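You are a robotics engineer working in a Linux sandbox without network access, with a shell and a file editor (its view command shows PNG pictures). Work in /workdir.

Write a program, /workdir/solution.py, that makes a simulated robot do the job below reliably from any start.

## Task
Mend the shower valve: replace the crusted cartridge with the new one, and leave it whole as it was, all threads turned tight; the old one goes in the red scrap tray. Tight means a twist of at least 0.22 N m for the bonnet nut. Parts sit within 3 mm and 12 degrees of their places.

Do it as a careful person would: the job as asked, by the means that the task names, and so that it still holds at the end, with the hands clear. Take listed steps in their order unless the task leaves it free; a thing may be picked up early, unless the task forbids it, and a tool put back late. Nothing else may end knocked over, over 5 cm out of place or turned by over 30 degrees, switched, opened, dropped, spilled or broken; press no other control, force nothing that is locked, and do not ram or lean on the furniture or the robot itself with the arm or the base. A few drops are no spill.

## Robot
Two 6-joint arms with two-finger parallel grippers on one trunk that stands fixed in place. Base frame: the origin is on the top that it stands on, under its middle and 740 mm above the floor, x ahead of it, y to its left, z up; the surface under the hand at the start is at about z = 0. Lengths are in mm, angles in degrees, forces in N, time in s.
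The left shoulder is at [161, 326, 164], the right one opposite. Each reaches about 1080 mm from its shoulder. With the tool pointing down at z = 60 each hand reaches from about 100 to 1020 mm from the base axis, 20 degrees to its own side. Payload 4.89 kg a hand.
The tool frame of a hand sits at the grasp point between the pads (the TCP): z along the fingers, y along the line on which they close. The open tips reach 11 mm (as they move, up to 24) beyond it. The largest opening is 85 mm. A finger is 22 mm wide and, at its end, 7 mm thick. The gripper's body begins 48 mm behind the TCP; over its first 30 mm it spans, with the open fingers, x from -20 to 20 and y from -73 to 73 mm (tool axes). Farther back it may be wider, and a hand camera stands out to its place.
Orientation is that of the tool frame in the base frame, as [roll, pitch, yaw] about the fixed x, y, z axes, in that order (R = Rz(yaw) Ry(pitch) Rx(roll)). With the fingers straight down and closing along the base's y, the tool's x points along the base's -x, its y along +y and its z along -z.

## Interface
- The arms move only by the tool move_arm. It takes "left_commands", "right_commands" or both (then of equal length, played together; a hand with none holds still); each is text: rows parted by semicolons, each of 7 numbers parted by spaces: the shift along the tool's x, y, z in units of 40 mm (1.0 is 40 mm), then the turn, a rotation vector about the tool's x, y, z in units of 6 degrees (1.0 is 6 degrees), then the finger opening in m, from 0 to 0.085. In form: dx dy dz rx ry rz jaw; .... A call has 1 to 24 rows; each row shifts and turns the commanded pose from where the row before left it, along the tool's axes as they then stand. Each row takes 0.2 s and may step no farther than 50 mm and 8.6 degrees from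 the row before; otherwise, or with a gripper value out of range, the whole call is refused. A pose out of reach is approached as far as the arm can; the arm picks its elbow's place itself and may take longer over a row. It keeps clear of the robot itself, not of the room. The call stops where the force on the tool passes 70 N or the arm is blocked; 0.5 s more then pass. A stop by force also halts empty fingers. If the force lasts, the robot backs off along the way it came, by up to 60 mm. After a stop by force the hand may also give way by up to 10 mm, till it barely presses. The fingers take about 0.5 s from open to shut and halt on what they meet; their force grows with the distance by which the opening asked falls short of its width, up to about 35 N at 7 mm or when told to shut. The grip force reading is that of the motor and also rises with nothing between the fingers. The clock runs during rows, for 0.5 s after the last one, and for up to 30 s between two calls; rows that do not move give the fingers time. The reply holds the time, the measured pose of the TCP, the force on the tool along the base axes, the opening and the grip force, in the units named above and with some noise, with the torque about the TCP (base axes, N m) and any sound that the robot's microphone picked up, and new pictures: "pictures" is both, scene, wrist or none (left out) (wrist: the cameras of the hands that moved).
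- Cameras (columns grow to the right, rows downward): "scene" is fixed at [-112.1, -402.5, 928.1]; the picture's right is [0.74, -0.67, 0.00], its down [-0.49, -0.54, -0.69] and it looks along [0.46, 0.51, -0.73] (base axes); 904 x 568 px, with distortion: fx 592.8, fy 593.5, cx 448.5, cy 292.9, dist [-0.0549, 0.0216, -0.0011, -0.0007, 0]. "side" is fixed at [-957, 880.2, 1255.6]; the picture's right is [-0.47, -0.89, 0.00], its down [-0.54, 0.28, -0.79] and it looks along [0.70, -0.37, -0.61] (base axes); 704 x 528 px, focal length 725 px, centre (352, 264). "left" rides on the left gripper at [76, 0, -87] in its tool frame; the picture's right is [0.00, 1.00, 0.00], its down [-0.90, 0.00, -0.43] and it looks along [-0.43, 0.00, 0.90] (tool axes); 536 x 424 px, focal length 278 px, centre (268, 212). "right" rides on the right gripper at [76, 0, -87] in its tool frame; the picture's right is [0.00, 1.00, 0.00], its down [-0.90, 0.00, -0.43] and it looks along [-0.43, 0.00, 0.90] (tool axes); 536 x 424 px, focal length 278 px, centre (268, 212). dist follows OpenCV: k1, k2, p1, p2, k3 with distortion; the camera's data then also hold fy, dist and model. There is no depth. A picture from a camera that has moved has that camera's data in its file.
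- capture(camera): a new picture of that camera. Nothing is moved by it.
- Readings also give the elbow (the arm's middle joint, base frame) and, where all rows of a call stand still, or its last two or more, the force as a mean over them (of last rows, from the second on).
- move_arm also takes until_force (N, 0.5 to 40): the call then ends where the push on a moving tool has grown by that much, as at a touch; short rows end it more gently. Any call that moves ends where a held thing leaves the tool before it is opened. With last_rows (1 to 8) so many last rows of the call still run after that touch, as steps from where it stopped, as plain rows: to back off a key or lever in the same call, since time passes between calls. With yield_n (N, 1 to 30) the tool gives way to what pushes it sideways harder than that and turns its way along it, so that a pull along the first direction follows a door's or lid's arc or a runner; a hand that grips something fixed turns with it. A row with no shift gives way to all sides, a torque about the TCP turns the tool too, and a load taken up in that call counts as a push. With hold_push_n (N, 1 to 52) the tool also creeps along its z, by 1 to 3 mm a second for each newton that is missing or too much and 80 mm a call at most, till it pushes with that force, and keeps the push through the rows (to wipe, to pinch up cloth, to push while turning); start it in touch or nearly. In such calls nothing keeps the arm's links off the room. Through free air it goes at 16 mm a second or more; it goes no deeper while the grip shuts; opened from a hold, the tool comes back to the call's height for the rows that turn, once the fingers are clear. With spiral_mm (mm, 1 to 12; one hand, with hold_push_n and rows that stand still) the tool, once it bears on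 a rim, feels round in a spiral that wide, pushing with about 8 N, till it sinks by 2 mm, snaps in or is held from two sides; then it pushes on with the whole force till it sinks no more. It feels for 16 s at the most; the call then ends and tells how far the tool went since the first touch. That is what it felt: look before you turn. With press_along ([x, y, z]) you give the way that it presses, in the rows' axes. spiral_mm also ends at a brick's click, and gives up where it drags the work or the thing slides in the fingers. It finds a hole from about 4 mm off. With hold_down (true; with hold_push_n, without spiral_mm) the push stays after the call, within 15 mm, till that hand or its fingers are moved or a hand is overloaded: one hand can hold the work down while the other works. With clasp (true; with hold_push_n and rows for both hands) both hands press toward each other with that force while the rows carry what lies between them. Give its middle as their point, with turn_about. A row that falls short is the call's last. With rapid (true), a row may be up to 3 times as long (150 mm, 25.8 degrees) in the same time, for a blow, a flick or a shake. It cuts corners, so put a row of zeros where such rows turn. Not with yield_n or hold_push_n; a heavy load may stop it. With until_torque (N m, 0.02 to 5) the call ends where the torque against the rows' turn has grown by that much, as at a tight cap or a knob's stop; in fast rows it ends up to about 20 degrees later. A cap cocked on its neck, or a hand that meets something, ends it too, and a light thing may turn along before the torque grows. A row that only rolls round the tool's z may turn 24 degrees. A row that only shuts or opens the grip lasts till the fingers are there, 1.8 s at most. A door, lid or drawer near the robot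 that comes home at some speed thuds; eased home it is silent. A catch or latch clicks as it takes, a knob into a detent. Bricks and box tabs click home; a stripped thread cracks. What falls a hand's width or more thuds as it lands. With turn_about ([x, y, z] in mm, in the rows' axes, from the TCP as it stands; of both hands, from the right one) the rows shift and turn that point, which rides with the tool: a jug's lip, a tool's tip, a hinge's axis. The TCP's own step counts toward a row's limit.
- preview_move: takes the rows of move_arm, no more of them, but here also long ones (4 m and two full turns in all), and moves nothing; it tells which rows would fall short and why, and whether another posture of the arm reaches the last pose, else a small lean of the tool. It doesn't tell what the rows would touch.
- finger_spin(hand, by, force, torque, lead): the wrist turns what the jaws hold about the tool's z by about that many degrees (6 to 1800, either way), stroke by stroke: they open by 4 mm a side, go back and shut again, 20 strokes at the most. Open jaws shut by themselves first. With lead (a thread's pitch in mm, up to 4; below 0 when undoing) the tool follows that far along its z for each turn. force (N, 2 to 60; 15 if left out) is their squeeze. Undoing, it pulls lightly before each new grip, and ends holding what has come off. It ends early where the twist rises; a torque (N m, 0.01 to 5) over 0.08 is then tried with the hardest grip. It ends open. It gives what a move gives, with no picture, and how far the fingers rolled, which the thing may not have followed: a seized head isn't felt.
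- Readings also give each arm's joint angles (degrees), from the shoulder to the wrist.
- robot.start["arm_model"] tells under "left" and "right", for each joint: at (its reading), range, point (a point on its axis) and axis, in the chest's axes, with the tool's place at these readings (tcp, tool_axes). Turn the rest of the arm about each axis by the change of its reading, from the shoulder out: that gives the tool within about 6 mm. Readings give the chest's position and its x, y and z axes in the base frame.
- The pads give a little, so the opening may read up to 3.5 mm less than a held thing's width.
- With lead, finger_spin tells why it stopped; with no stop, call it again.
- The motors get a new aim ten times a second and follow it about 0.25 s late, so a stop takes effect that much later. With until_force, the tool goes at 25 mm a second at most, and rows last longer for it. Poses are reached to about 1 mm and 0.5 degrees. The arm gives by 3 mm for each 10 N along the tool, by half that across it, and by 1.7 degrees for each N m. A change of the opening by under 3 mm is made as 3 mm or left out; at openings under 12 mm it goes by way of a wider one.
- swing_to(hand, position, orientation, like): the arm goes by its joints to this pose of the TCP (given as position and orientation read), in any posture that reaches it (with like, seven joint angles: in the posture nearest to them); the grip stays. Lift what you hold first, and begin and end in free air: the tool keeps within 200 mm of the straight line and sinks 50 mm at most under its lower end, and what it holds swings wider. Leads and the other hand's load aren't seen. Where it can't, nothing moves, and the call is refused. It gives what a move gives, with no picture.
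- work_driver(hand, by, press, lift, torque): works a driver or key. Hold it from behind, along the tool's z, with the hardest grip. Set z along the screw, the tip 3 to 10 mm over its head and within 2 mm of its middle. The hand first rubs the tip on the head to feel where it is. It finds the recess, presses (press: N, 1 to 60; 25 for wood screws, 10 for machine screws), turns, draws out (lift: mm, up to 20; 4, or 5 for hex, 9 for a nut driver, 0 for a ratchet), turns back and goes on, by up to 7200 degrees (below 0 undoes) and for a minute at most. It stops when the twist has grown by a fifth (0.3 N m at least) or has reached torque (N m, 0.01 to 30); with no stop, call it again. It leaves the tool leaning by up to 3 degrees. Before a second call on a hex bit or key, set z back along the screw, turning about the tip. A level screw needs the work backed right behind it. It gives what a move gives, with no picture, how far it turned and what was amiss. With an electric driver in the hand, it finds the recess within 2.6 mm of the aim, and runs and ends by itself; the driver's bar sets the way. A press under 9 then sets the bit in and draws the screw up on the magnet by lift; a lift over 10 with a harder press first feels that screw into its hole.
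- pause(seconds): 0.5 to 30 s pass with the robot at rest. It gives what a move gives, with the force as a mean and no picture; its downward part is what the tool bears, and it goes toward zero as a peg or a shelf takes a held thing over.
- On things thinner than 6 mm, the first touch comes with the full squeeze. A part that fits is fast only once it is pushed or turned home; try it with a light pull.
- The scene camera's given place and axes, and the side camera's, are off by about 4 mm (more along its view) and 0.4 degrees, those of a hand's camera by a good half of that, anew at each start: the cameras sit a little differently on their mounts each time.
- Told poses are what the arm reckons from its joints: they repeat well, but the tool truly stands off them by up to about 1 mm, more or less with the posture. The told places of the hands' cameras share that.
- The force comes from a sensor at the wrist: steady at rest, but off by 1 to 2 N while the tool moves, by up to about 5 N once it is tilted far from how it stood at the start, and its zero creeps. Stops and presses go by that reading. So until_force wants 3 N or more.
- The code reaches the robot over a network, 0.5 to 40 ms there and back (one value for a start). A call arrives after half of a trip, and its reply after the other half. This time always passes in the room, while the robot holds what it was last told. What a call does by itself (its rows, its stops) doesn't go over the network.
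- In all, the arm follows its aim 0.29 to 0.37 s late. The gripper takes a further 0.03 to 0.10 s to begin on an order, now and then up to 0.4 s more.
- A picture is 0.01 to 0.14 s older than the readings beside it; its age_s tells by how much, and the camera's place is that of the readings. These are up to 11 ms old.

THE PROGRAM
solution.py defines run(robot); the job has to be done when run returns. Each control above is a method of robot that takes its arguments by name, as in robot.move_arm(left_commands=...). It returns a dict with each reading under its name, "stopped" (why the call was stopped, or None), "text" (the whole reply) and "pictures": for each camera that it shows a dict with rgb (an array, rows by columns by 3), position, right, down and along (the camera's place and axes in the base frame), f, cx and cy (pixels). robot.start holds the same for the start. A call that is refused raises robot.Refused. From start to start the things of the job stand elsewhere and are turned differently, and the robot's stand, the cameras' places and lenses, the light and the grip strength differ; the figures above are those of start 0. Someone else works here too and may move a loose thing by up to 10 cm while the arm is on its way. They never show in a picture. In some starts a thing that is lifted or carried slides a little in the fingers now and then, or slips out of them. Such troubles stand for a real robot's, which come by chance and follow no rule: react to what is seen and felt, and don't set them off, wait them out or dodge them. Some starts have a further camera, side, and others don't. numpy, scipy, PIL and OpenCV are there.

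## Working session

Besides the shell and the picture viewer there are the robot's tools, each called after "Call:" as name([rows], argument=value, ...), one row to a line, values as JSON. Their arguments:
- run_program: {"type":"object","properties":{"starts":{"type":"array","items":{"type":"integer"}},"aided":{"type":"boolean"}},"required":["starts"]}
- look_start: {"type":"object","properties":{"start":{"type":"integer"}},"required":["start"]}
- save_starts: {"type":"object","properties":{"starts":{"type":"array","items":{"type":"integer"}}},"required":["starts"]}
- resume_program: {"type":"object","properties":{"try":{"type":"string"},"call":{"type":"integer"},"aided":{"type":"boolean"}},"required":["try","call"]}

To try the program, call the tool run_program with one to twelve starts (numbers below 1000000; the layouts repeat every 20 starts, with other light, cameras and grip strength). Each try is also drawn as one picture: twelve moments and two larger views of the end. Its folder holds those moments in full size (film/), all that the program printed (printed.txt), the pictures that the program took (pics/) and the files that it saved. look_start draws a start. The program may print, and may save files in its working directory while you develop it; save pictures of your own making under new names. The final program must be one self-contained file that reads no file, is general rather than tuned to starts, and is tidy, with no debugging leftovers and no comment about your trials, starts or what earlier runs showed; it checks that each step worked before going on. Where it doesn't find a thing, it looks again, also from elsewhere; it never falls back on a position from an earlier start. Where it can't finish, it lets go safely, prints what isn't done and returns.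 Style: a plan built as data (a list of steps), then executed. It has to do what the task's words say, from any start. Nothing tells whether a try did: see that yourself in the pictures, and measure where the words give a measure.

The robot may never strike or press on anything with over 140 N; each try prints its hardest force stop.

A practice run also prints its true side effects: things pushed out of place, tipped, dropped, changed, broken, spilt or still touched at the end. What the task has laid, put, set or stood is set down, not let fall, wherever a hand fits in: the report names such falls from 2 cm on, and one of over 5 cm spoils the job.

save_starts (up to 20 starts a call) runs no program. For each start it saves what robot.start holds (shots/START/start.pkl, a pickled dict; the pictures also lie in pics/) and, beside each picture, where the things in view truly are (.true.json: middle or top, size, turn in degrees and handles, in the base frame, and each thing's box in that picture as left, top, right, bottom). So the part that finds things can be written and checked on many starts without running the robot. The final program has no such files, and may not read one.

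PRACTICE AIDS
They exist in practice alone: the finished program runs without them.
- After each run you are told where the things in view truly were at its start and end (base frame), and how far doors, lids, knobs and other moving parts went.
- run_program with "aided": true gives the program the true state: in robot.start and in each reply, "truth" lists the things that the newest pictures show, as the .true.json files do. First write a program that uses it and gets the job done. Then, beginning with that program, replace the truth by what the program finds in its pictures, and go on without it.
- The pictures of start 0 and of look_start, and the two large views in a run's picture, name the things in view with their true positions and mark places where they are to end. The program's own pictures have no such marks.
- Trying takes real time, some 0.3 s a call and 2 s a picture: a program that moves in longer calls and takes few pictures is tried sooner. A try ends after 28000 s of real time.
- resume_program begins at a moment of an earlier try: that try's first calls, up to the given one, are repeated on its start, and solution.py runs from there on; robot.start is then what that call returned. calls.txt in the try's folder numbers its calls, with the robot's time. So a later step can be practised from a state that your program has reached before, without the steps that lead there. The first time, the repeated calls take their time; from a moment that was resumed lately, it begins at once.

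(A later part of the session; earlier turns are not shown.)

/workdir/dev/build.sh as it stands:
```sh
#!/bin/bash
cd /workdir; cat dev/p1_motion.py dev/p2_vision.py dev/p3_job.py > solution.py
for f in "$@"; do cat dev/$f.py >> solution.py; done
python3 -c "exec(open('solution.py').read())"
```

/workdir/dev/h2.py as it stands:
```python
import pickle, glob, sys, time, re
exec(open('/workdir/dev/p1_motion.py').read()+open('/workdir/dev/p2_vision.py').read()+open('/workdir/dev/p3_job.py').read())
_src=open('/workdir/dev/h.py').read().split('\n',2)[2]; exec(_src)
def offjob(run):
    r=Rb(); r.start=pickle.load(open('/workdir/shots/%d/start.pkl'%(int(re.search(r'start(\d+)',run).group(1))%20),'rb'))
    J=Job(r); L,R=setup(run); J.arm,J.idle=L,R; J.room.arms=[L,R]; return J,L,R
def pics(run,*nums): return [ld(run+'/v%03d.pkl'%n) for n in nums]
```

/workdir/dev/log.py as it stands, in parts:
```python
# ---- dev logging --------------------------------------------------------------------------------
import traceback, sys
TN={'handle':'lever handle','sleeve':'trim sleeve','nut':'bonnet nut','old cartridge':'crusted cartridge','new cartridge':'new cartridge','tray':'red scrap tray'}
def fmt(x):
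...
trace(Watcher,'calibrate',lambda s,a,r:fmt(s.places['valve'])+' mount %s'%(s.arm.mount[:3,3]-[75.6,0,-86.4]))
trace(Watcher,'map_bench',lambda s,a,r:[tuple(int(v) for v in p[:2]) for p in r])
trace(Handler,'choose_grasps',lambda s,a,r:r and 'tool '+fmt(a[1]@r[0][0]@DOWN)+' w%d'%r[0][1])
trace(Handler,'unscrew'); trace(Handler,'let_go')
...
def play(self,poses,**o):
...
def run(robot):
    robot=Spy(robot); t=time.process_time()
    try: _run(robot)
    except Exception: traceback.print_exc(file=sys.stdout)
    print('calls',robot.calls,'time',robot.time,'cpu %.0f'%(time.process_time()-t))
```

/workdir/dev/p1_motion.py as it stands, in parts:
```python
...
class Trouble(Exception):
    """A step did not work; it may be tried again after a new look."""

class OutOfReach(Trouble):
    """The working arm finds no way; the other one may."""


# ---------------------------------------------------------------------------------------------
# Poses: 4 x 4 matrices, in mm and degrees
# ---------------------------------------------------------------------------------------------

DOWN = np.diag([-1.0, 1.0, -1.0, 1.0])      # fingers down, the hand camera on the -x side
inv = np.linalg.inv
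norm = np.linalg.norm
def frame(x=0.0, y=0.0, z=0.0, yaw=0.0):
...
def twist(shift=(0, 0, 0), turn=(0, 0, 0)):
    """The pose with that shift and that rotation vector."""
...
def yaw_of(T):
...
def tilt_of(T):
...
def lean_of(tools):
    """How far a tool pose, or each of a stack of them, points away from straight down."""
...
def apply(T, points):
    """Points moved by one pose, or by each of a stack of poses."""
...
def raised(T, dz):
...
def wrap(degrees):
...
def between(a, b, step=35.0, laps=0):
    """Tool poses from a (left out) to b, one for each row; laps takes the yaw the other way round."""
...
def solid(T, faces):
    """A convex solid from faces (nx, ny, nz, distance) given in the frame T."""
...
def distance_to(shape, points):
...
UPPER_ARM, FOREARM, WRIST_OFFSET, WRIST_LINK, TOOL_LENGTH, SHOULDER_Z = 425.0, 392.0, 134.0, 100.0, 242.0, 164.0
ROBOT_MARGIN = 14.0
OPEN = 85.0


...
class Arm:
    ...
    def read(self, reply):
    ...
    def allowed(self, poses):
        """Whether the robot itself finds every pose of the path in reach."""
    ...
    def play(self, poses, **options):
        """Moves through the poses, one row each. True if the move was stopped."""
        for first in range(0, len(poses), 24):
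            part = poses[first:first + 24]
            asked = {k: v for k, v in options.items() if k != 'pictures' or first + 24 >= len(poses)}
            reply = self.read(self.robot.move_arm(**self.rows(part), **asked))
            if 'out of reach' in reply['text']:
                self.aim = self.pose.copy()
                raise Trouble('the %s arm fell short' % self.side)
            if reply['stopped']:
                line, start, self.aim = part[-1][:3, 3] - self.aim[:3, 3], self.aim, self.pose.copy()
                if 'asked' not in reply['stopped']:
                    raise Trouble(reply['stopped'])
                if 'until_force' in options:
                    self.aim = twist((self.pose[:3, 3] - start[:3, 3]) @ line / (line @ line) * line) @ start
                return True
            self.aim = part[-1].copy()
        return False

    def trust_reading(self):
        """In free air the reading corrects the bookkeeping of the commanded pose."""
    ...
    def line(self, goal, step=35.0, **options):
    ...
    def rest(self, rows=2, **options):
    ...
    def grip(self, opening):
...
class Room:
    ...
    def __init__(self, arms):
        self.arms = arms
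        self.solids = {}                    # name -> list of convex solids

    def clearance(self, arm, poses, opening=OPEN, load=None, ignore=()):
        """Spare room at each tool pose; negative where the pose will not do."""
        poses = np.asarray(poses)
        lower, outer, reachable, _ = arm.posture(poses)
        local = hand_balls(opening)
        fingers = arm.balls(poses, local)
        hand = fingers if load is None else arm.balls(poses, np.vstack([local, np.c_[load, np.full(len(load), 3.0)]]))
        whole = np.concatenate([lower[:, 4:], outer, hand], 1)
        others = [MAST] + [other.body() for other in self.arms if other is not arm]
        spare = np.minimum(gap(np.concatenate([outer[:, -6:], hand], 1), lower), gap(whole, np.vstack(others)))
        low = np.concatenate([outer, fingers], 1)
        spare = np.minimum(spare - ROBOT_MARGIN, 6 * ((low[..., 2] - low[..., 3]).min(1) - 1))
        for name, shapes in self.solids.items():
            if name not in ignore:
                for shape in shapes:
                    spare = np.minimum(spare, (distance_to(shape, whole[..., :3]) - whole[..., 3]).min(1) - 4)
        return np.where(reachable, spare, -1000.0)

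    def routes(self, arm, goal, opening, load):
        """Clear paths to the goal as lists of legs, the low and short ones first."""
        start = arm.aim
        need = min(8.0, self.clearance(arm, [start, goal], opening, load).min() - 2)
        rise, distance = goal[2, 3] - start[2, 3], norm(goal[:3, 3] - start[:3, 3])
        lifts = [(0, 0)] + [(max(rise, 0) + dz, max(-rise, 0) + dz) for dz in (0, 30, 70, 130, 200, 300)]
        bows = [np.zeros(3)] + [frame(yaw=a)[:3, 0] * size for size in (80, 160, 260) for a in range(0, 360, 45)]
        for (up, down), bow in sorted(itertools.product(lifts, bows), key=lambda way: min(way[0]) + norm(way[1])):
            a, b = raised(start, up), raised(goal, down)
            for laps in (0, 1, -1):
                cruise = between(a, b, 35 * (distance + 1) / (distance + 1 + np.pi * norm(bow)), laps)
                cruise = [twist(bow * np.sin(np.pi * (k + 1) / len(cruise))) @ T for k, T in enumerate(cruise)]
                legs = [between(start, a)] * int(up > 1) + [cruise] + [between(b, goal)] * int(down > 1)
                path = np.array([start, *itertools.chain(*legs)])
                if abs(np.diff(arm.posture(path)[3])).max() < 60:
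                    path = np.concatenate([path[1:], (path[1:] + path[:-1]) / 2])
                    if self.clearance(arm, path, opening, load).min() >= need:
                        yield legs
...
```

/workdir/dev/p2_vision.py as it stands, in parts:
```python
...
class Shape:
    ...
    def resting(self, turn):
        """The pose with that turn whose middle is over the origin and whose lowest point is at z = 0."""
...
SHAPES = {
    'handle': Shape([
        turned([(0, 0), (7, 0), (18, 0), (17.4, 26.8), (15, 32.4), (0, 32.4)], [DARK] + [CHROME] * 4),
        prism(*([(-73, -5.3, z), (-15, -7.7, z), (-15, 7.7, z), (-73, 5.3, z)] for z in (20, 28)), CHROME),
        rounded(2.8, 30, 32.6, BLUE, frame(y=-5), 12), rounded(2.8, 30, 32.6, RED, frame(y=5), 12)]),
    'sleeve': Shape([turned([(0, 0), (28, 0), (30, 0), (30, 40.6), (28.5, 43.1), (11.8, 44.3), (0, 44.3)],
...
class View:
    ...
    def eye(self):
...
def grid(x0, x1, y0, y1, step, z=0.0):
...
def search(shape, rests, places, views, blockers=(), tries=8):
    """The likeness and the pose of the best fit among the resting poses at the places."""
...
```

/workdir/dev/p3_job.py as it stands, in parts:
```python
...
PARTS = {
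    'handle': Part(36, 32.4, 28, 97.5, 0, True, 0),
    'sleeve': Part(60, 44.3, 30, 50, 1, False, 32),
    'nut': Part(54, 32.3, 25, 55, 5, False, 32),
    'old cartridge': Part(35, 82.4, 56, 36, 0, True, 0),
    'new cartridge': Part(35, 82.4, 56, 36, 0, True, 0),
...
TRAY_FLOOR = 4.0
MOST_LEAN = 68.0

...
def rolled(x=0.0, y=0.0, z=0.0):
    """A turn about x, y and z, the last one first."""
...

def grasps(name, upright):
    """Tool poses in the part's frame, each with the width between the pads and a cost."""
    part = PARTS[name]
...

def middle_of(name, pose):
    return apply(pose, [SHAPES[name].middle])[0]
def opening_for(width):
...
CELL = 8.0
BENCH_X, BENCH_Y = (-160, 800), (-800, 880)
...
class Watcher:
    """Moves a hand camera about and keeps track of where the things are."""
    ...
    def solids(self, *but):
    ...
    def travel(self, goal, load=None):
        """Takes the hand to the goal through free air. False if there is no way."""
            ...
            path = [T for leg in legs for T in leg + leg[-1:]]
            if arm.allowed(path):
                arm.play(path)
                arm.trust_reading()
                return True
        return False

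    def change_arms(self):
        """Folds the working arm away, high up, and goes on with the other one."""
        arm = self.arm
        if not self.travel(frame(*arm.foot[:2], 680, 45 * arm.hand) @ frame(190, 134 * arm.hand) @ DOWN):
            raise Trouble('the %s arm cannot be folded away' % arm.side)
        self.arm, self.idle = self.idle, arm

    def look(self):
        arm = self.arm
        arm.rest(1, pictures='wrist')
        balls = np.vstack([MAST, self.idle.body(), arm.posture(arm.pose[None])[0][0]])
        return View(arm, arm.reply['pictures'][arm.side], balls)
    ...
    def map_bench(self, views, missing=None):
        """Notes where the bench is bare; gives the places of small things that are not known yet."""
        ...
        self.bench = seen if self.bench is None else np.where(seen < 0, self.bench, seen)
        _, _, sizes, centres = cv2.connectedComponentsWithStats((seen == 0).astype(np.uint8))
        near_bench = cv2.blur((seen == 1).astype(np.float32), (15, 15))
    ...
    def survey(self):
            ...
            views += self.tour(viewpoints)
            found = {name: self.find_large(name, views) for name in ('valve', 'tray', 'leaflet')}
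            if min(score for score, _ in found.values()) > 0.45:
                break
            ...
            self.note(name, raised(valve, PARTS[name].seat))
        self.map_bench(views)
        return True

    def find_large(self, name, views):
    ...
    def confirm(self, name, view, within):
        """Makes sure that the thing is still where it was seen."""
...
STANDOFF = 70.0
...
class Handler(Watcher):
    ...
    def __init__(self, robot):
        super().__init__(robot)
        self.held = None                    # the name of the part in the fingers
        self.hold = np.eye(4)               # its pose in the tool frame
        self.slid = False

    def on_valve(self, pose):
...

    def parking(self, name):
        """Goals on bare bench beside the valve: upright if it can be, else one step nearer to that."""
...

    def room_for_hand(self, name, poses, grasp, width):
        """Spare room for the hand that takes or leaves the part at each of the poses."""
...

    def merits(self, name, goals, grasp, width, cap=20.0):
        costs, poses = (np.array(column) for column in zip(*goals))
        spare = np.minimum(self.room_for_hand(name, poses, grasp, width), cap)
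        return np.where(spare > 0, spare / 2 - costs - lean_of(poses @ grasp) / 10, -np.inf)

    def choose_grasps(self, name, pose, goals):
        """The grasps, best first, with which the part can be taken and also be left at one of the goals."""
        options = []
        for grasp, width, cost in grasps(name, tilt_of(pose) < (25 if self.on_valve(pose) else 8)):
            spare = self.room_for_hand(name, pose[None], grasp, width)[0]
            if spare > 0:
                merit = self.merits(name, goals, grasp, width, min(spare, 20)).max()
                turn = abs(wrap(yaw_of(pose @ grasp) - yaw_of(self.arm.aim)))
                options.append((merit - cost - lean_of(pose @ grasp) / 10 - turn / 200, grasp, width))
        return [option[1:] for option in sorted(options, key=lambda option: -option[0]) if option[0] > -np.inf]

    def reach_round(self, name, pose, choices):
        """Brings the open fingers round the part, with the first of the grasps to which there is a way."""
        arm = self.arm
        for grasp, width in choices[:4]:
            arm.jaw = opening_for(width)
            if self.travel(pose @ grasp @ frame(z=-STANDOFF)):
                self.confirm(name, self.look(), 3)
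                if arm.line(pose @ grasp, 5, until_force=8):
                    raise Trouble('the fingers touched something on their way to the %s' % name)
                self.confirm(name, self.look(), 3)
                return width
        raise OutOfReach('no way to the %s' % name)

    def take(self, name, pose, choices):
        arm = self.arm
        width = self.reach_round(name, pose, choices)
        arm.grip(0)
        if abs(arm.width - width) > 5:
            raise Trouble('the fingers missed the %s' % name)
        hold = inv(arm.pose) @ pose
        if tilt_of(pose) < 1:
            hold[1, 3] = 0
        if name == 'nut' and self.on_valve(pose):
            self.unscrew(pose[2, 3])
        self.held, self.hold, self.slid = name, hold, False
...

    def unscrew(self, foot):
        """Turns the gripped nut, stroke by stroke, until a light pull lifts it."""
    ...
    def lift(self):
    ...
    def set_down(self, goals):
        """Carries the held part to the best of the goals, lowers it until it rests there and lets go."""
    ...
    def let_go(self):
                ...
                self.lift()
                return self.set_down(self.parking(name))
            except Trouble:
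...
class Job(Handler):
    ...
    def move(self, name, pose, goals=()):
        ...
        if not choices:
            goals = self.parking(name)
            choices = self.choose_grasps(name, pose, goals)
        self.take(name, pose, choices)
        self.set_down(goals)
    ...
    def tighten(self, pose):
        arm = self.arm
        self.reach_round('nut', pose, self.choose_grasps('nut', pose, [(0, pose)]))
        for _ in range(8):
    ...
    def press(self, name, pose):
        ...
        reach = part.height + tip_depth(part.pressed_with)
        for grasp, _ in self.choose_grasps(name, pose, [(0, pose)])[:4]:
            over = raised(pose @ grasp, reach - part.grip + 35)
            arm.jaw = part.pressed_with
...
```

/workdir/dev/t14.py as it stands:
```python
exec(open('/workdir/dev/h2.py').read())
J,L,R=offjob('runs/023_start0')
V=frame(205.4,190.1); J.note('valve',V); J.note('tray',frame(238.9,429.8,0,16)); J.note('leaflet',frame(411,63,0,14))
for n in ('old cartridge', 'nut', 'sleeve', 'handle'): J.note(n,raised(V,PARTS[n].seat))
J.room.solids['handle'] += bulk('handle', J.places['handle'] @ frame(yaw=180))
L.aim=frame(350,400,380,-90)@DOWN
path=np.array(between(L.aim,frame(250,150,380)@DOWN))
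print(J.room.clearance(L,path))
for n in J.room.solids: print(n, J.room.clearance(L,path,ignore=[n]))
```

View /workdir/dev/a.png

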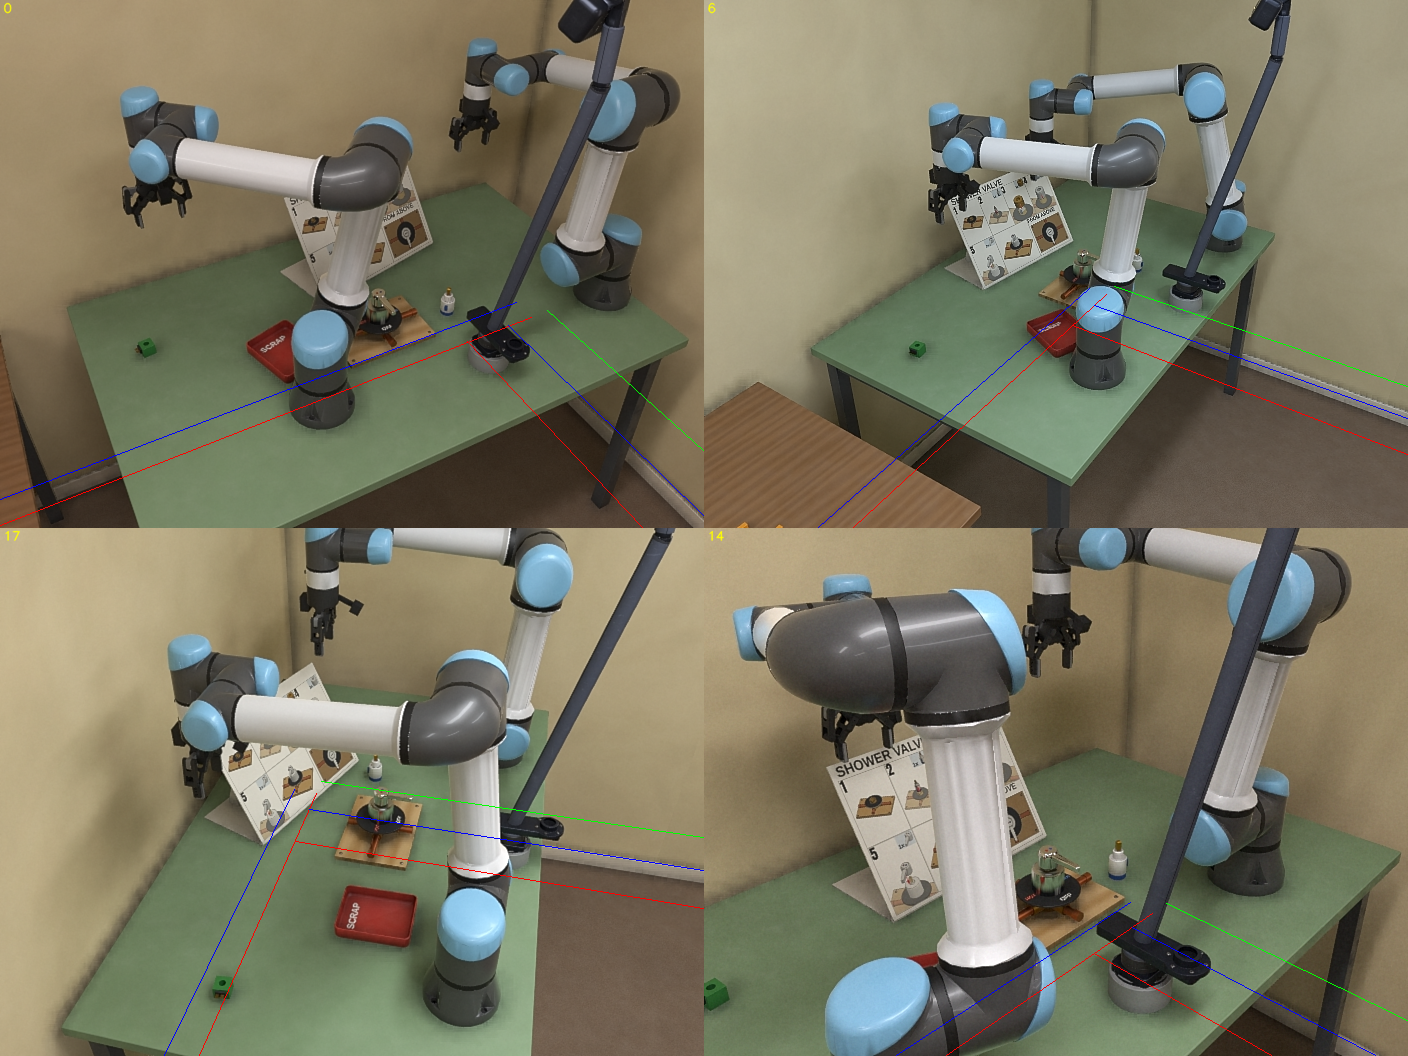

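```bash
cd /workdir && cp -r dev dev_bak023 && python3 - <<'EOF'
import re
def sub(path, old, new, count=1):
    s=open(path).read(); assert s.count(old)>=1, (path, old[:60]); assert count!=1 or s.count(old)==1,(s.count(old),old[:60]); open(path,'w').write(s.replace(old,new))
P1='dev/p1_motion.py'; P3='dev/p3_job.py'
sub(P1,'''class OutOfReach(Trouble):
    """The working arm finds no way; the other one may."""
''','''class OutOfReach(Trouble):
    """The working arm finds no way; the other one may."""


class Blocked(Trouble):
    """The arm has met something, or its own limits."""
''')
sub(P1,'''                raise Trouble('the %s arm fell short' % self.side)''','''                raise Blocked('the %s arm fell short' % self.side)''')
sub(P1,'''                    raise Trouble(reply['stopped'])''','''                    raise (Trouble if 'left the tool' in reply['stopped'] else Blocked)(reply['stopped'])''')
sub(P1,'''        self.solids = {}                    # name -> list of convex solids
''','''        self.solids = {}                    # name -> list of convex solids
        self.walls = []
        self.barred = []                    # arms with the tool poses at which they were blocked
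''')
sub(P1,'''        for name, shapes in self.solids.items():
            if name not in ignore:
                for shape in shapes:
                    spare = np.minimum(spare, (distance_to(shape, whole[..., :3]) - whole[..., 3]).min(1) - 4)
        return np.where(reachable, spare, -1000.0)
''','''        for shape in self.walls + [shape for name, shapes in self.solids.items() if name not in ignore for shape in shapes]:
            gaps = distance_to(shape, whole[..., :3]) - whole[..., 3]
            spare = np.minimum(spare, np.minimum(4 * gaps[:, :SHOULDER_BALLS].min(1), gaps[:, SHOULDER_BALLS:].min(1) - 4))
        for pose in (pose for blocked, pose in self.barred if blocked is arm):
            marks = [(0, 0, 0), (80, 0, -90), (0, 0, -TOOL_LENGTH)]
            spare = np.minimum(spare, norm(apply(poses, marks) - apply(pose, marks), axis=2).max(1) - 50)
        return np.where(reachable, spare, -1000.0)
''')
sub(P1,'''ROBOT_MARGIN = 14.0
''','''ROBOT_MARGIN = 14.0
SHOULDER_BALLS = 5          # they move with the first joint alone, and need little margin
''')
sub(P1,'''        need = min(8.0, self.clearance(arm, [start, goal], opening, load).min() - 2)
''','''        ends = self.clearance(arm, [start, goal], opening, load).min()
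''')
sub(P1,'''        for (up, down), bow in sorted(itertools.product(lifts, bows), key=lambda way: min(way[0]) + norm(way[1])):
''','''        ways = sorted(itertools.product(lifts, bows), key=lambda way: min(way[0]) + norm(way[1]))
        for need, ((up, down), bow) in itertools.product((8.0, 1.0), ways):
''')
sub(P1,'''                    if self.clearance(arm, path, opening, load).min() >= need:''','''                    if self.clearance(arm, path, opening, load).min() >= min(need, ends - 2):''')

# ---- job
sub(P3,'MOST_LEAN = 68.0','MOST_LEAN = 63.0')
s=open(P3).read()
a=s.index('def grasps(name, upright):'); b=s.index('def middle_of(')
s=s[:a]+'''def stages(name):
    """Poses in which the part can be left on its way back to upright, each with a cost."""
    turns = [(0, rolled()), (40, rolled(0, -90)), (80, rolled(0, -180))]
    if name == 'handle':        # tilted by 30 degrees, it settles upright by itself
        turns = [(0, rolled()), (10, rolled(30)), (10, rolled(-30)), (50, rolled(90, 0, 10)), (50, rolled(-90, 0, -10)),
                 (90, rolled(180))]
    return [(cost, SHAPES[name].resting(turn)) for cost, turn in turns[:2 if name.endswith('cartridge') else None]]


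def alike(name, pose, upright):
    """Poses of the part that are as good as the given one for gripping it."""
    if name == 'handle' or (upright and PARTS[name].keyed):
        return pose[None]
    level = np.degrees(np.arctan2(pose[2, 1], pose[2, 0]))
    poses = np.array([pose @ frame(yaw=level + a) for a in range(0, 360, 15)])
    return poses if upright else poses[abs(poses[:, 2, 1]) < 0.14]


def grasps(name, upright):
    """Tool poses in the part's frame, each with the width between the pads and a cost."""
    part = PARTS[name]
    if upright:
        turns = (0, 15, -15, 30, -30, 180, 165, -165, 150, -150) if part.keyed else (0,)
        return [(frame(0, 0, part.grip, a) @ DOWN, part.width, abs(a) / 30) for a in turns]
    backs = (0, 6, 12, 17)
    pinches = [(frame(0, 0, min(part.height / 2, 26)), part.width, range(0, 181, 15), backs)]
    if name == 'handle':
        pinches = [(frame(0, 0, 16), 36, range(0, 360, 15), backs),
                   (frame(0, 0, 3.5, 90), 36, (135, -135), (15,)),
                   (frame(-48, 0, 24), 13, (0, 180), backs),
                   (frame(-48, 0, 24) @ rolled(90), 8, (0, 180), backs)]
    return [(centre @ rolled(0, swing, flip) @ DOWN @ frame(z=-back), width, back / 3)
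            for centre, width, swings, backs in pinches for swing in swings for flip in (0, 180) for back in backs]


'''+s[b:]
open(P3,'w').write(s)

sub(P3,'''            if arm.allowed(path):
                arm.play(path)
                arm.trust_reading()
                return True
        return False
''','''            if arm.allowed(path):
                self.follow(path)
                return True
        return False

    def follow(self, path):
        """Goes along the path; where the arm is blocked, goes back the way it came and bars that pose."""
        arm, trail = self.arm, np.array([self.arm.aim, *path])
        try:
            arm.play(path)
        except Blocked:
            self.room.barred.append((arm, arm.pose))
            reached = norm(apply(trail, 100 * np.eye(3)) - apply(arm.pose, 100 * np.eye(3)), axis=(1, 2)).argmin()
            arm.play(between(arm.aim, trail[max(reached - 1, 0)]) + list(trail[:reached][::-1]))
            raise
        arm.trust_reading()
''')
sub(P3,'''        _, _, sizes, centres = cv2.connectedComponentsWithStats''','''        xs, ys = (start + CELL * np.flatnonzero((self.bench == 1).sum(axis) > 12) for axis, (start, _) in ((1, BENCH_X), (0, BENCH_Y)))
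        if len(xs) and len(ys):     # walls may stand close behind the bench and beside it
            self.room.walls = [solid(np.eye(4), [face]) for face in ((-1, 0, 0, -xs.max() - 30), (0, 1, 0, ys.min() - 120))]
        _, _, sizes, centres = cv2.connectedComponentsWithStats''')
sub(P3,'''            found = {name: self.find_large(name, views) for name in ('valve', 'tray', 'leaflet')}
''','''            self.map_bench(views)
            found = {name: self.find_large(name, views) for name in ('valve', 'tray', 'leaflet')}
''')
s=open(P3).read()
a=s.index('    def parking(self, name):'); b=s.index('    def room_for_hand(')
s=s[:a]+'''    def free_spots(self, name, count):
        """Places on bare bench with room round them, each with a cost."""
        cells = grid(*BENCH_X, *BENCH_Y, CELL)
        bare = cv2.distanceTransform((self.bench == 1).astype(np.uint8), cv2.DIST_L2, 3).ravel() * CELL
        cells, bare = cells[bare > 40], bare[bare > 40]
        apart = np.min([distance_to(shape, cells + (0, 0, 8)) for shape in self.solids(name)], 0)
        reach = np.min([norm(cells - foot, axis=1) for foot in (self.arm.foot, self.idle.foot, (0, 0, 0))], 0)
        costs = (norm(cells - self.places['valve'][:3, 3], axis=1) + 4 * (95 - np.minimum(apart, bare + 20)).clip(0)
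                 + 2 * (280 - reach).clip(0) + 1000 * (apart < 55)) / 25
        for _ in range(count):
            k = costs.argmin()
            yield costs[k], cells[k]
            costs = np.where(norm(cells - cells[k], axis=1) < 80, np.inf, costs)

    def parking(self, name, pose):
        """Goals on the bench: upright if it can be, else so that the next grip can turn the part further up."""
        spots = [(cost + abs(yaw) / 25, frame(*cell, yaw_of(self.places['valve']) + yaw))
                 for cost, cell in self.free_spots(name, 5 if tilt_of(pose) < 8 else 9) for yaw in range(-180, 180, 30)]
        goals = []
        for price, stage in stages(name):
            if price == 0 or tilt_of(stage) < tilt_of(pose) + 25:
                poses, spare = np.array([spot for _, spot in spots]) @ stage, np.full(len(spots), 10.0 * (price < 20))
                for grasp, width, _ in grasps(name, False) if price >= 20 else ():
                    if any(cost < price and lean_of(better @ grasp) <= MOST_LEAN for cost, better in stages(name)):
                        spare = np.maximum(spare, self.room_for_hand(name, poses, grasp, width))
                goals += [(price + cost + 60 * (room < 5), goal) for (cost, _), goal, room in zip(spots, poses, spare)]
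        return goals

'''+s[b:]
a=s.index('    def merits(self'); b=s.index('    def unscrew(')
s=s[:a]+'''    def merits(self, name, goals, grasp, width, cap=20.0):
        costs, poses = (np.array(column) for column in zip(*goals))
        spare = np.minimum(self.room_for_hand(name, poses, grasp, width), cap)
        return np.where(spare > 0, spare / 2 - costs - (lean_of(poses @ grasp) / 20) ** 2, -np.inf)

    def choose_grasps(self, name, pose, goals):
        """Poses of the part with grasps and widths, best first, with which it can be taken and left at a goal."""
        upright = tilt_of(pose) < (25 if self.on_valve(pose) else 8)
        poses, options = alike(name, pose, upright), []
        for grasp, width, cost in grasps(name, upright):
            spare = np.minimum(self.room_for_hand(name, poses, grasp, width), 20)
            merit = self.merits(name, goals, grasp, width, spare.max()).max() if spare.max() > 0 else -np.inf
            for start, room in zip(poses, spare):
                if room > 0 and merit > -np.inf:
                    turn = abs(wrap(yaw_of(start @ grasp) - yaw_of(self.arm.aim)))
                    options.append((cost + (lean_of(start @ grasp) / 20) ** 2 + turn / 200 + (spare.max() - room) / 2 - merit,
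                                    start, grasp, width))
        return [option[1:] for option in sorted(options, key=lambda option: option[0])]

    def reach_round(self, name, choices):
        """Brings the open fingers round the part, with the first of the choices to which there is a way."""
        arm = self.arm
        for pose, grasp, width in choices[:6]:
            arm.jaw = opening_for(width)
            if self.travel(pose @ grasp @ frame(z=-STANDOFF)):
                self.confirm(name, self.look(), 3)
                if arm.line(pose @ grasp, 5, until_force=8):
                    raise Trouble('the fingers touched something on their way to the %s' % name)
                self.confirm(name, self.look(), 3)
                return pose, width
        raise OutOfReach('no way to the %s' % name)

    def take(self, name, choices):
        arm = self.arm
        pose, width = self.reach_round(name, choices)
        arm.grip(0)
        if abs(arm.width - width) > 5:
            raise Trouble('the fingers missed the %s' % name)
        hold = inv(arm.pose) @ pose
        if tilt_of(pose) < 1:
            hold[1, 3] = 0
        if name == 'nut' and self.on_valve(pose):
            self.unscrew(pose[2, 3])
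        self.held, self.hold, self.slid = name, hold, False
        del self.room.solids[name]
        self.lift()

'''+s[b:]
open(P3,'w').write(s)
sub(P3,'''        self.held = None
        arm.line(arm.aim @ frame(z=-STANDOFF), 10)
''','''        self.held = None
        back, up = arm.aim @ frame(z=-STANDOFF), raised(arm.aim, STANDOFF)
        arm.line(back if self.room.clearance(arm, [back], arm.jaw, ignore=PARTS)[0] > -4 else up, 10)
''')
sub(P3,'''                return self.set_down(self.parking(name))''','''                return self.set_down(self.parking(name, arm.pose @ self.hold))''')
sub(P3,'''            goals = self.parking(name)
''','''            goals = self.parking(name, pose)
''')
sub(P3,'''        self.take(name, pose, choices)''','''        self.take(name, choices)''')
sub(P3,'''        self.reach_round('nut', pose, self.choose_grasps''','''        self.reach_round('nut', self.choose_grasps''')
sub(P3,'''        for grasp, _ in self.choose_grasps(name, pose, [(0, pose)])[:4]:
            over = raised(pose @ grasp, reach''','''        for start, grasp, _ in self.choose_grasps(name, pose, [(0, pose)])[:4]:
            over = raised(start @ grasp, reach''')
sub('dev/log.py',"'tool '+fmt(a[1]@r[0][0]@DOWN)+' w%d'%r[0][1]","'tool '+fmt(r[0][0]@r[0][1]@DOWN)+' w%d'%r[0][2]")
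sub('dev/log.py',"lambda s,a,r:[tuple(int(v) for v in p[:2]) for p in r])","lambda s,a,r:([tuple(int(v) for v in p[:2]) for p in r],[float(w[1][0]) for w in s.room.walls]))")
EOF
python3 dev/t14.py | head -2
```

```text
[ 30.05  28.38  24.46  16.36  16.32  43.73  55.04  65.91  76.12  85.52  94.02 101.59]
stands [ 30.05  28.38  24.46  16.36  16.32  43.73  55.04  65.91  76.12  85.52  94.02 101.59]
```

```bash
cd /workdir && cat > dev/ed.py <<'EOF'
def sub(path, old, new):
    s=open(path).read(); assert s.count(old)==1,(path,s.count(old),old[:70]); open(path,'w').write(s.replace(old,new))
def cut(path, a, b, new):
    s=open(path).read(); i=s.index(a); j=s.index(b,i); open(path,'w').write(s[:i]+new+s[j:])
P1,P2,P3='/workdir/dev/p1_motion.py','/workdir/dev/p2_vision.py','/workdir/dev/p3_job.py'
EOF
python3 - <<'EOF'
exec(open('/workdir/dev/ed.py').read())
sub(P3,"(40, rolled(0, -90)), (80, rolled(0, -180))]","(40, rolled(0, 90)), (80, rolled(0, 180))]")
sub(P3,"range(0, 181, 15), backs)]","range(-180, 1, 15), backs)]")
EOF
cat > dev/chaos.py <<'EOF'

# ---- dev: practise recovery by letting a carried part go on purpose ------------------------------
import zlib
CH={}
DROPS=eval(open('/workdir/dev/drops.txt').read()) if False else None
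_follow=Watcher.follow
def follow(self,path):
    name=getattr(self,'held',None)
    if name and 'rng' not in CH:
        CH['rng']=np.random.default_rng(zlib.crc32(self.robot.start['pictures']['scene']['rgb'].tobytes())); CH['n']=0
        CH['at']=set(CH['rng'].choice(WHICH,HOWMANY,replace=False)); CH['seen']={}; print('  CHAOS plan',CH['at'])
    if name:
        key=name+(' on' if CH.get('back') else ' off')
        if key in CH['at']:
            CH['at'].discard(key); rng=CH['rng']; arm=self.arm
            k=int(rng.integers(1,len(path))); arm.play(path[:k])
            if rng.random()<LEANP:
                for _ in range(30):
                    a=rng.uniform(0,6.28); l=rng.uniform(20,55); T=twist(arm.aim[:3,3]+(0,0,30),(l*np.cos(a),l*np.sin(a),0))@twist(-arm.aim[:3,3])@arm.aim
                    p=between(arm.aim,T)
                    if self.room.clearance(arm,p,85,apply(self.hold,SHAPES[name].corners[::7])).min()>5: arm.play(p); break
                arm.jaw=85; arm.rest(4)
            else:
                arm.jaw=85; arm.play(path[k:k+3])
            print('  CHAOS drop',key,fmt(arm.pose@self.hold)); arm.rest(5); arm.grip(0)
            raise Trouble('the held thing left the tool')
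    return _follow(self,path)
Watcher.follow=follow
_scrap=Job.scrap
def scrap(self,name):
    r=_scrap(self,name)
    if r: CH['back']=True
    return r
PLAN=[(l,scrap if a is Job.scrap else a,*w) for l,a,*w in PLAN]
ALL=['handle off','sleeve off','nut off','old cartridge off','new cartridge on','nut on','sleeve on','handle on']
EOF
sed -i '/^DROPS=/d' dev/chaos.py
echo "WHICH,HOWMANY,LEANP=ALL,2,0.5" > dev/c1.py
cat > dev/sum.py <<'EOF'
import sys,glob,re
for f in sorted(sum((glob.glob('/workdir/runs/%s*/printed.txt'%a) for a in sys.argv[1:]),[])):
    print('==',f.split('/')[-2])
    for l in open(f):
        if re.search(r'trouble|and then|CHAOS|NOT DONE|mended|^calls|Error|leant|thud|crack|change_arms\(\) -> None  \[c\d\d',l): print('  ',l.strip()[:170])
EOF
dev/build.sh spy log
```

```text
(no output)
```

Call:
run_program(starts=[0,9], aided=true)

```text
start 0: the program ran to its end; ended at 702 s after 400 calls; force stops 0; side effects: none; picture: runs/024_start0/film.png
truly, at the start (base frame, mm): new cartridge middle [189.0, -6.0, 41.0], turned -137.0 degrees; lever handle middle [182.0, 190.0, 113.0], turned -90.0 degrees; trim sleeve middle [210.0, 190.0, 72.0], turned -90.0 degrees; red scrap tray top [240.0, 428.0, 4.0], turned -74.0 degrees; green coil middle [410.0, 730.0, 14.0], turned -173.0 degrees; leaflet middle [508.0, 85.0, 133.0], turned -76.0 degrees; scrap tray middle [240.0, 428.0, 15.0], turned -74.0 degrees
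truly, at the end (base frame, mm): new cartridge middle [208.0, 190.0, 77.0], turned -91.0 degrees; lever handle middle [182.0, 190.0, 114.0], turned -91.0 degrees; trim sleeve middle [210.0, 190.0, 72.0], turned -126.0 degrees; crusted cartridge middle [267.0, 406.0, 45.0], turned 16.0 degrees; red scrap tray top [240.0, 428.0, 4.0], turned -74.0 degrees; scrap tray middle [240.0, 428.0, 15.0], turned -74.0 degrees
t0> w54
   [312 562s finger_spin] fingers rolled: 990.0 | strokes: 7
   [314 587s finger_spin] fingers rolled: 104.0 | strokes: 3 | stopped: the twist at the wrist rose to the torque asked for
      twist [0.11 0.28 0.75] -> [-0.03  0.69  0.13] F [1.1 0.1 1.4]
    resists_twist() -> True  [c318 v76 0.0s] TRUE [210.0, 190.0, 71.0] y-141.0 t0
    choose_grasps(nut, <209.9 190.1 61.2 y0 t0>, [1]) -> [22]  [c319 v76 0.0s] tool <209.9 190.1 86.2 y-60 t0> w54
    press(nut, <209.9 190.1 61.2 y0 t0>) -> 55.03  [c324 v76 0.0s] TRUE [210.0, 190.0, 71.0] y-141.0 t0
put the sleeve back
    recognise(sleeve, [432.45 391.76  -0.  ], [2]) -> (0.96, <432.4 391.7 -0.3 y0 t0>)  [c330 v78 0.0s] 
    locate(sleeve) -> <432.4 391.9 -0.0 y0 t0>  [c330 v78 0.3s] mid [432.42 391.86  22.15] TRUE [432.0, 392.0, 22.0] y-7.0 t0
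    choose_grasps(sleeve, <432.4 391.9 -0.0 y0 t0>, [12]) -> [19]  [c330 v78 0.0s] tool <432.4 391.9 30.0 y29 t0> w60
    lower(46.00, 10) -> True  [c343 v82 0.0s] at <210.3 189.9 51.3 y-0 t0> F [-0.4 -1.2  2. ]
    recognise(sleeve, [209.89 190.13  51.  ], [2]) -> (0.96, <210.1 190.1 51.7 y-0 t0>)  [c351 v84 0.0s] 
    locate(sleeve) -> <209.9 190.1 50.0 y0 t0>  [c351 v84 0.2s] mid [209.89 190.13  72.15] TRUE [210.0, 190.0, 73.0] y-36.0 t0
    choose_grasps(sleeve, <209.9 190.1 50.0 y0 t0>, [1]) -> [22]  [c351 v84 0.0s] tool <209.9 190.1 80.0 y-90 t0> w60
   [355 644s move_arm] heard: snap
    press(sleeve, <209.9 190.1 50.0 y0 t0>) -> 50.53  [c356 v84 0.0s] TRUE [210.0, 190.0, 72.0] y-36.0 t0
put the handle back
    recognise(handle, [332.2  -23.81   0.  ], [2]) -> (0.93, <331.8 -23.6 0.6 y0 t1>)  [c362 v86 0.0s] 
    locate(handle) -> <332.3 -23.6 0.0 y1 t0>  [c362 v86 0.2s] mid [304.79 -23.96  16.3 ] TRUE [304.0, -24.0, 16.0] y0.0 t0
    choose_grasps(handle, <332.3 -23.6 0.0 y1 t0>, [1]) -> [8]  [c362 v86 0.1s] tool <332.3 -23.6 28.0 y1 t0> w36
    lower(92.50, 10) -> True  [c375 v90 0.0s] at <210.4 189.9 97.6 y-0 t0> F [-0.9 -0.4  2.2]
    recognise(handle, [209.89 190.13  97.5 ], [2]) -> (0.93, <210.1 190.6 98.5 y-0 t2>)  [c383 v92 0.0s] 
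    locate(handle) -> <209.9 190.1 97.5 y-0 t0>  [c383 v92 0.1s] mid [182.39 190.22 113.8 ] TRUE [182.0, 190.0, 113.0] y0.0 t1
    choose_grasps(handle, <209.9 190.1 97.5 y-0 t0>, [1]) -> [8]  [c383 v92 0.0s] tool <209.9 190.1 125.5 y-0 t0> w36
    press(handle, <209.9 190.1 97.5 y-0 t0>) -> 97.50  [c388 v92 0.0s] TRUE [182.0, 190.0, 114.0] y-1.0 t1
take the hands clear
the valve is mended
calls 400 time 702.1 cpu 31

start 9: the program ran to its end; ended at 716 s after 416 calls; force stops 0; side effects: none; picture: runs/024_start9/film.png
truly, at the start (base frame, mm): new cartridge middle [157.0, -318.0, 41.0], turned -45.0 degrees; lever handle middle [282.0, -110.0, 113.0], turned -90.0 degrees; trim sleeve middle [310.0, -110.0, 72.0], turned -90.0 degrees; red scrap tray top [201.0, 170.0, 4.0], turned -78.0 degrees; leaflet middle [554.0, -196.0, 133.0], turned -100.0 degrees
truly, at the end (base frame, mm): lever handle middle [282.0, -110.0, 114.0], turned -90.0 degrees; trim sleeve middle [310.0, -110.0, 72.0], turned 122.0 degrees; crusted cartridge middle [201.0, 169.0, 45.0], turned -25.0 degrees; red scrap tray top [201.0, 170.0, 4.0], turned -78.0 degrees; green coil middle [510.0, 431.0, 14.0], turned -173.0 degrees
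d: 1010.0 | strokes: 7
   [329 599s finger_spin] fingers rolled: 83.0 | strokes: 3 | stopped: the twist at the wrist rose to the torque asked for
      twist [ 0.    0.29 -0.01] -> [ 0.4   0.79 -0.16] F [ 2.8 -1.5 -0.1]
    resists_twist() -> True  [c333 v73 0.0s] TRUE [310.0, -110.0, 71.0] y103.0 t0
    choose_grasps(nut, <310.2 -109.7 61.4 y0 t0>, [1]) -> [22]  [c334 v73 0.0s] tool <310.2 -109.7 86.4 y-120 t0> w54
    press(nut, <310.2 -109.7 61.4 y0 t0>) -> 55.33  [c339 v73 0.0s] TRUE [310.0, -110.0, 71.0] y103.0 t0
put the sleeve back
    recognise(sleeve, [400.91 105.07   0.  ], [2]) -> (0.94, <400.8 105.7 0.6 y0 t1>)  [c345 v75 0.0s] 
    locate(sleeve) -> <401.0 105.1 0.0 y0 t0>  [c345 v75 0.2s] mid [401.03 105.08  22.15] TRUE [401.0, 105.0, 22.0] y176.0 t0
    choose_grasps(sleeve, <401.0 105.1 0.0 y0 t0>, [12]) -> [22]  [c345 v75 0.0s] tool <401.0 105.1 30.0 y-36 t0> w60
    lower(46.00, 10) -> True  [c358 v79 0.0s] at <310.6 -109.6 51.8 y-0 t0> F [ 0.3 -0.3  1.2]
    recognise(sleeve, [ 310.17 -109.67   51.  ], [2]) -> (0.95, <310.6 -109.8 51.6 y0 t1>)  [c366 v81 0.0s] 
    locate(sleeve) -> <310.2 -109.7 50.0 y0 t0>  [c366 v81 0.2s] mid [ 310.17 -109.67   72.15] TRUE [310.0, -110.0, 73.0] y-148.0 t0
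    choose_grasps(sleeve, <310.2 -109.7 50.0 y0 t0>, [1]) -> [22]  [c366 v81 0.0s] tool <310.2 -109.7 80.0 y90 t0> w60
   [370 651s move_arm] heard: snap
    press(sleeve, <310.2 -109.7 50.0 y0 t0>) -> 50.63  [c371 v81 0.0s] TRUE [310.0, -110.0, 72.0] y-148.0 t0
put the handle back
    recognise(handle, [ 356.97 -328.04    0.  ], [2]) -> (0.92, <356.9 -329.8 0.6 y0 t3>)  [c378 v83 0.0s] 
    locate(handle) -> <356.9 -327.7 0.0 y0 t0>  [c378 v83 0.2s] mid [ 329.35 -327.98   16.3 ] TRUE [329.0, -328.0, 16.0] y0.0 t0
    choose_grasps(handle, <356.9 -327.7 0.0 y0 t0>, [1]) -> [10]  [c378 v83 0.0s] tool <356.9 -327.7 28.0 y0 t0> w36
    lower(92.50, 10) -> True  [c391 v87 0.0s] at <310.4 -109.6 97.9 y-0 t0> F [0.8 0.  0.8]
    recognise(handle, [ 310.17 -109.67   97.5 ], [2]) -> (0.94, <310.4 -110.4 98.9 y-0 t2>)  [c399 v89 0.0s] 
    locate(handle) -> <310.2 -109.7 97.5 y-0 t0>  [c399 v89 0.2s] mid [ 282.67 -109.47  113.8 ] TRUE [282.0, -110.0, 114.0] y-1.0 t1
    choose_grasps(handle, <310.2 -109.7 97.5 y-0 t0>, [1]) -> [10]  [c399 v89 0.1s] tool <310.2 -109.7 125.5 y-0 t0> w36
    press(handle, <310.2 -109.7 97.5 y-0 t0>) -> 97.40  [c404 v89 0.1s] TRUE [282.0, -110.0, 114.0] y0.0 t0
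take the hands clear
the valve is mended
calls 416 time 716.3 cpu 36
```

```bash
cd /workdir && python3 - <<'EOF'
exec(open('/workdir/dev/ed.py').read())
sub('dev/log.py',"import traceback, sys\n","""import traceback, sys, builtins
LOG=[]
def print(*a,**k):
    LOG.append(' '.join(map(str,a))); open('log.txt','a').write(LOG[-1]+'\\n')
""")
sub('dev/log.py',"except Exception: traceback.print_exc(file=sys.stdout)","except Exception: print(traceback.format_exc()); builtins.print(LOG[-1][-600:])")
open('dev/log.py','a').write("    builtins.print(LOG[-2][:80],'|',LOG[-1],'| troubles',sum('trouble:' in l for l in LOG))\n")
sub('dev/sum.py',"printed.txt","log.txt")
EOF
dev/build.sh spy log chaos c1
```

```text
(no output)
```

Call:
run_program(starts=[1,2,3,4,5,6], aided=true)

```text
start 1: the program ran to its end; ended at 1010 s after 608 calls; force stops 0; side effects: none; picture: runs/025_start1/film.png
truly, at the start (base frame, mm): new cartridge middle [259.0, -267.0, 41.0], turned 6.0 degrees; lever handle middle [282.0, -10.0, 113.0], turned -90.0 degrees; trim sleeve middle [310.0, -10.0, 72.0], turned -90.0 degrees; red scrap tray top [263.0, 282.0, 4.0], turned -117.0 degrees; leaflet middle [555.0, 126.0, 133.0], turned -80.0 degrees; green coil middle [510.0, 530.0, 14.0], turned -173.0 degrees
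truly, at the end (base frame, mm): new cartridge middle [308.0, -10.0, 77.0], turned -91.0 degrees; lever handle middle [389.0, -233.0, 16.0], turned -96.0 degrees; bonnet nut middle [310.0, -10.0, 71.0], turned -48.0 degrees; trim sleeve middle [280.0, -569.0, 30.0], turned -159.0 degrees; crusted cartridge middle [265.0, 283.0, 45.0], turned 123.0 degrees; red scrap tray top [263.0, 282.0, 4.0], turned -117.0 degrees; leaflet middle [555.0, 126.0, 133.0], turned -80.0 degrees; scrap tray middle [263.0, 282.0, 15.0], turned -117.0 degrees
NOT DONE: put the sleeve back; put the handle back | calls 608 time 1010.4 cpu 72 | troubles 13

start 2: the program ran to its end; ended at 1009 s after 571 calls; force stops 0; side effects: none; picture: runs/025_start2/film.png
truly, at the start (base frame, mm): new cartridge middle [171.0, -232.0, 41.0], turned -34.0 degrees; lever handle middle [282.0, -10.0, 113.0], turned -90.0 degrees; trim sleeve middle [310.0, -10.0, 72.0], turned -90.0 degrees; red scrap tray top [409.0, 221.0, 4.0], turned -107.0 degrees; leaflet middle [597.0, -103.0, 133.0], turned -98.0 degrees; scrap tray middle [409.0, 221.0, 15.0], turned -107.0 degrees; green coil middle [510.0, 530.0, 14.0], turned -173.0 degrees
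truly, at the end (base frame, mm): new cartridge middle [309.0, -10.0, 77.0], turned -92.0 degrees; lever handle middle [282.0, -10.0, 114.0], turned -90.0 degrees; bonnet nut middle [310.0, -10.0, 71.0], turned 98.0 degrees; trim sleeve middle [310.0, -10.0, 72.0], turned 122.0 degrees; crusted cartridge middle [412.0, 222.0, 45.0], turned 164.0 degrees; red scrap tray top [409.0, 221.0, 4.0], turned -107.0 degrees
the valve is mended | calls 571 time 1009.4 cpu 77 | troubles 5

start 3: the program ran to its end; ended at 1433 s after 761 calls; force stops 0; side effects: none; picture: runs/025_start3/film.png
truly, at the start (base frame, mm): new cartridge middle [341.0, -224.0, 41.0], turned -160.0 degrees; lever handle middle [232.0, -60.0, 113.0], turned -90.0 degrees; trim sleeve middle [260.0, -60.0, 72.0], turned -90.0 degrees; red scrap tray top [183.0, 205.0, 4.0], turned -105.0 degrees; leaflet middle [585.0, -44.0, 133.0], turned -97.0 degrees
truly, at the end (base frame, mm): new cartridge middle [258.0, -59.0, 77.0], turned -91.0 degrees; lever handle middle [232.0, -60.0, 114.0], turned -90.0 degrees; trim sleeve middle [260.0, -60.0, 72.0], turned -61.0 degrees; crusted cartridge middle [172.0, 168.0, 30.0], turned -66.0 degrees; red scrap tray top [183.0, 205.0, 4.0], turned -105.0 degrees
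the valve is mended | calls 761 time 1433.1 cpu 183 | troubles 4

start 4: the program ran to its end; ended at 1305 s after 698 calls; force stops 0; side effects: none; picture: runs/025_start4/film.png
truly, at the start (base frame, mm): new cartridge middle [324.0, -23.0, 41.0], turned 62.0 degrees; lever handle middle [282.0, 190.0, 113.0], turned -90.0 degrees; trim sleeve middle [310.0, 190.0, 72.0], turned -90.0 degrees; red scrap tray top [329.0, 474.0, 4.0], turned -103.0 degrees; leaflet middle [525.0, 131.0, 133.0], turned -101.0 degrees; green coil middle [510.0, 730.0, 14.0], turned -173.0 degrees; scrap tray middle [329.0, 474.0, 15.0], turned -103.0 degrees
truly, at the end (base frame, mm): new cartridge middle [324.0, -23.0, 41.0], turned 62.0 degrees; lever handle middle [63.0, 322.0, 16.0], turned -81.0 degrees; bonnet nut middle [264.0, -120.0, 16.0], turned -127.0 degrees; trim sleeve middle [127.0, 192.0, 22.0], turned 54.0 degrees; crusted cartridge middle [392.0, -152.0, 41.0], turned -90.0 degrees; red scrap tray top [329.0, 474.0, 4.0], turned -103.0 degrees; leaflet middle [525.0, 131.0, 133.0], turned -101.0 degrees
NOT DONE: put the crusted cartridge in the scrap tray; put the new cartridge in; | calls 698 time 1305.3 cpu 213 | troubles 3

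start 5: the program ran to its end; ended at 1148 s after 676 calls; force stops 0; side effects: none; picture: runs/025_start5/film.png
truly, at the start (base frame, mm): new cartridge middle [375.0, -76.0, 41.0], turned -30.0 degrees; lever handle middle [281.0, 190.0, 113.0], turned -90.0 degrees; trim sleeve middle [310.0, 190.0, 72.0], turned -90.0 degrees; red scrap tray top [328.0, 459.0, 4.0], turned -72.0 degrees; scrap tray middle [328.0, 459.0, 15.0], turned -72.0 degrees; leaflet middle [604.0, 324.0, 133.0], turned -83.0 degrees; green coil middle [510.0, 731.0, 14.0], turned -173.0 degrees
truly, at the end (base frame, mm): new cartridge middle [309.0, 190.0, 77.0], turned -90.0 degrees; lever handle middle [282.0, 190.0, 114.0], turned -90.0 degrees; trim sleeve middle [310.0, 190.0, 72.0], turned -117.0 degrees; crusted cartridge middle [326.0, 460.0, 45.0], turned -102.0 degrees; red scrap tray top [328.0, 459.0, 4.0], turned -72.0 degrees; scrap tray middle [328.0, 459.0, 15.0], turned -72.0 degrees; leaflet middle [604.0, 324.0, 133.0], turned -83.0 degrees
the valve is mended | calls 676 time 1148.4 cpu 92 | troubles 6

start 6: the program ran to its end; ended at 820 s after 508 calls; force stops 0; side effects: none; picture: runs/025_start6/film.png
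truly, at the start (base frame, mm): new cartridge middle [213.0, -90.0, 41.0], turned -89.0 degrees; lever handle middle [282.0, 90.0, 113.0], turned -90.0 degrees; trim sleeve middle [310.0, 90.0, 72.0], turned -90.0 degrees; red scrap tray top [227.0, 349.0, 4.0], turned -114.0 degrees; leaflet middle [616.0, 54.0, 133.0], turned -99.0 degrees; green coil middle [510.0, 630.0, 14.0], turned -173.0 degrees
truly, at the end (base frame, mm): new cartridge middle [213.0, -90.0, 41.0], turned -89.0 degrees; lever handle middle [328.0, -128.0, 16.0], turned -90.0 degrees; bonnet nut middle [466.0, 117.0, 27.0], turned -60.0 degrees; trim sleeve middle [400.0, 304.0, 22.0], turned -45.0 degrees; crusted cartridge middle [308.0, 90.0, 77.0], turned -90.0 degrees; red scrap tray top [227.0, 349.0, 4.0], turned -114.0 degrees; leaflet middle [617.0, 53.0, 133.0], turned -99.0 degrees; scrap tray middle [227.0, 349.0, 15.0], turned -114.0 degrees
NOT DONE: unscrew the bonnet nut; put the crusted cartridge in the scrap tray; p | calls 508 time 819.9 cpu 117 | troubles 2
```

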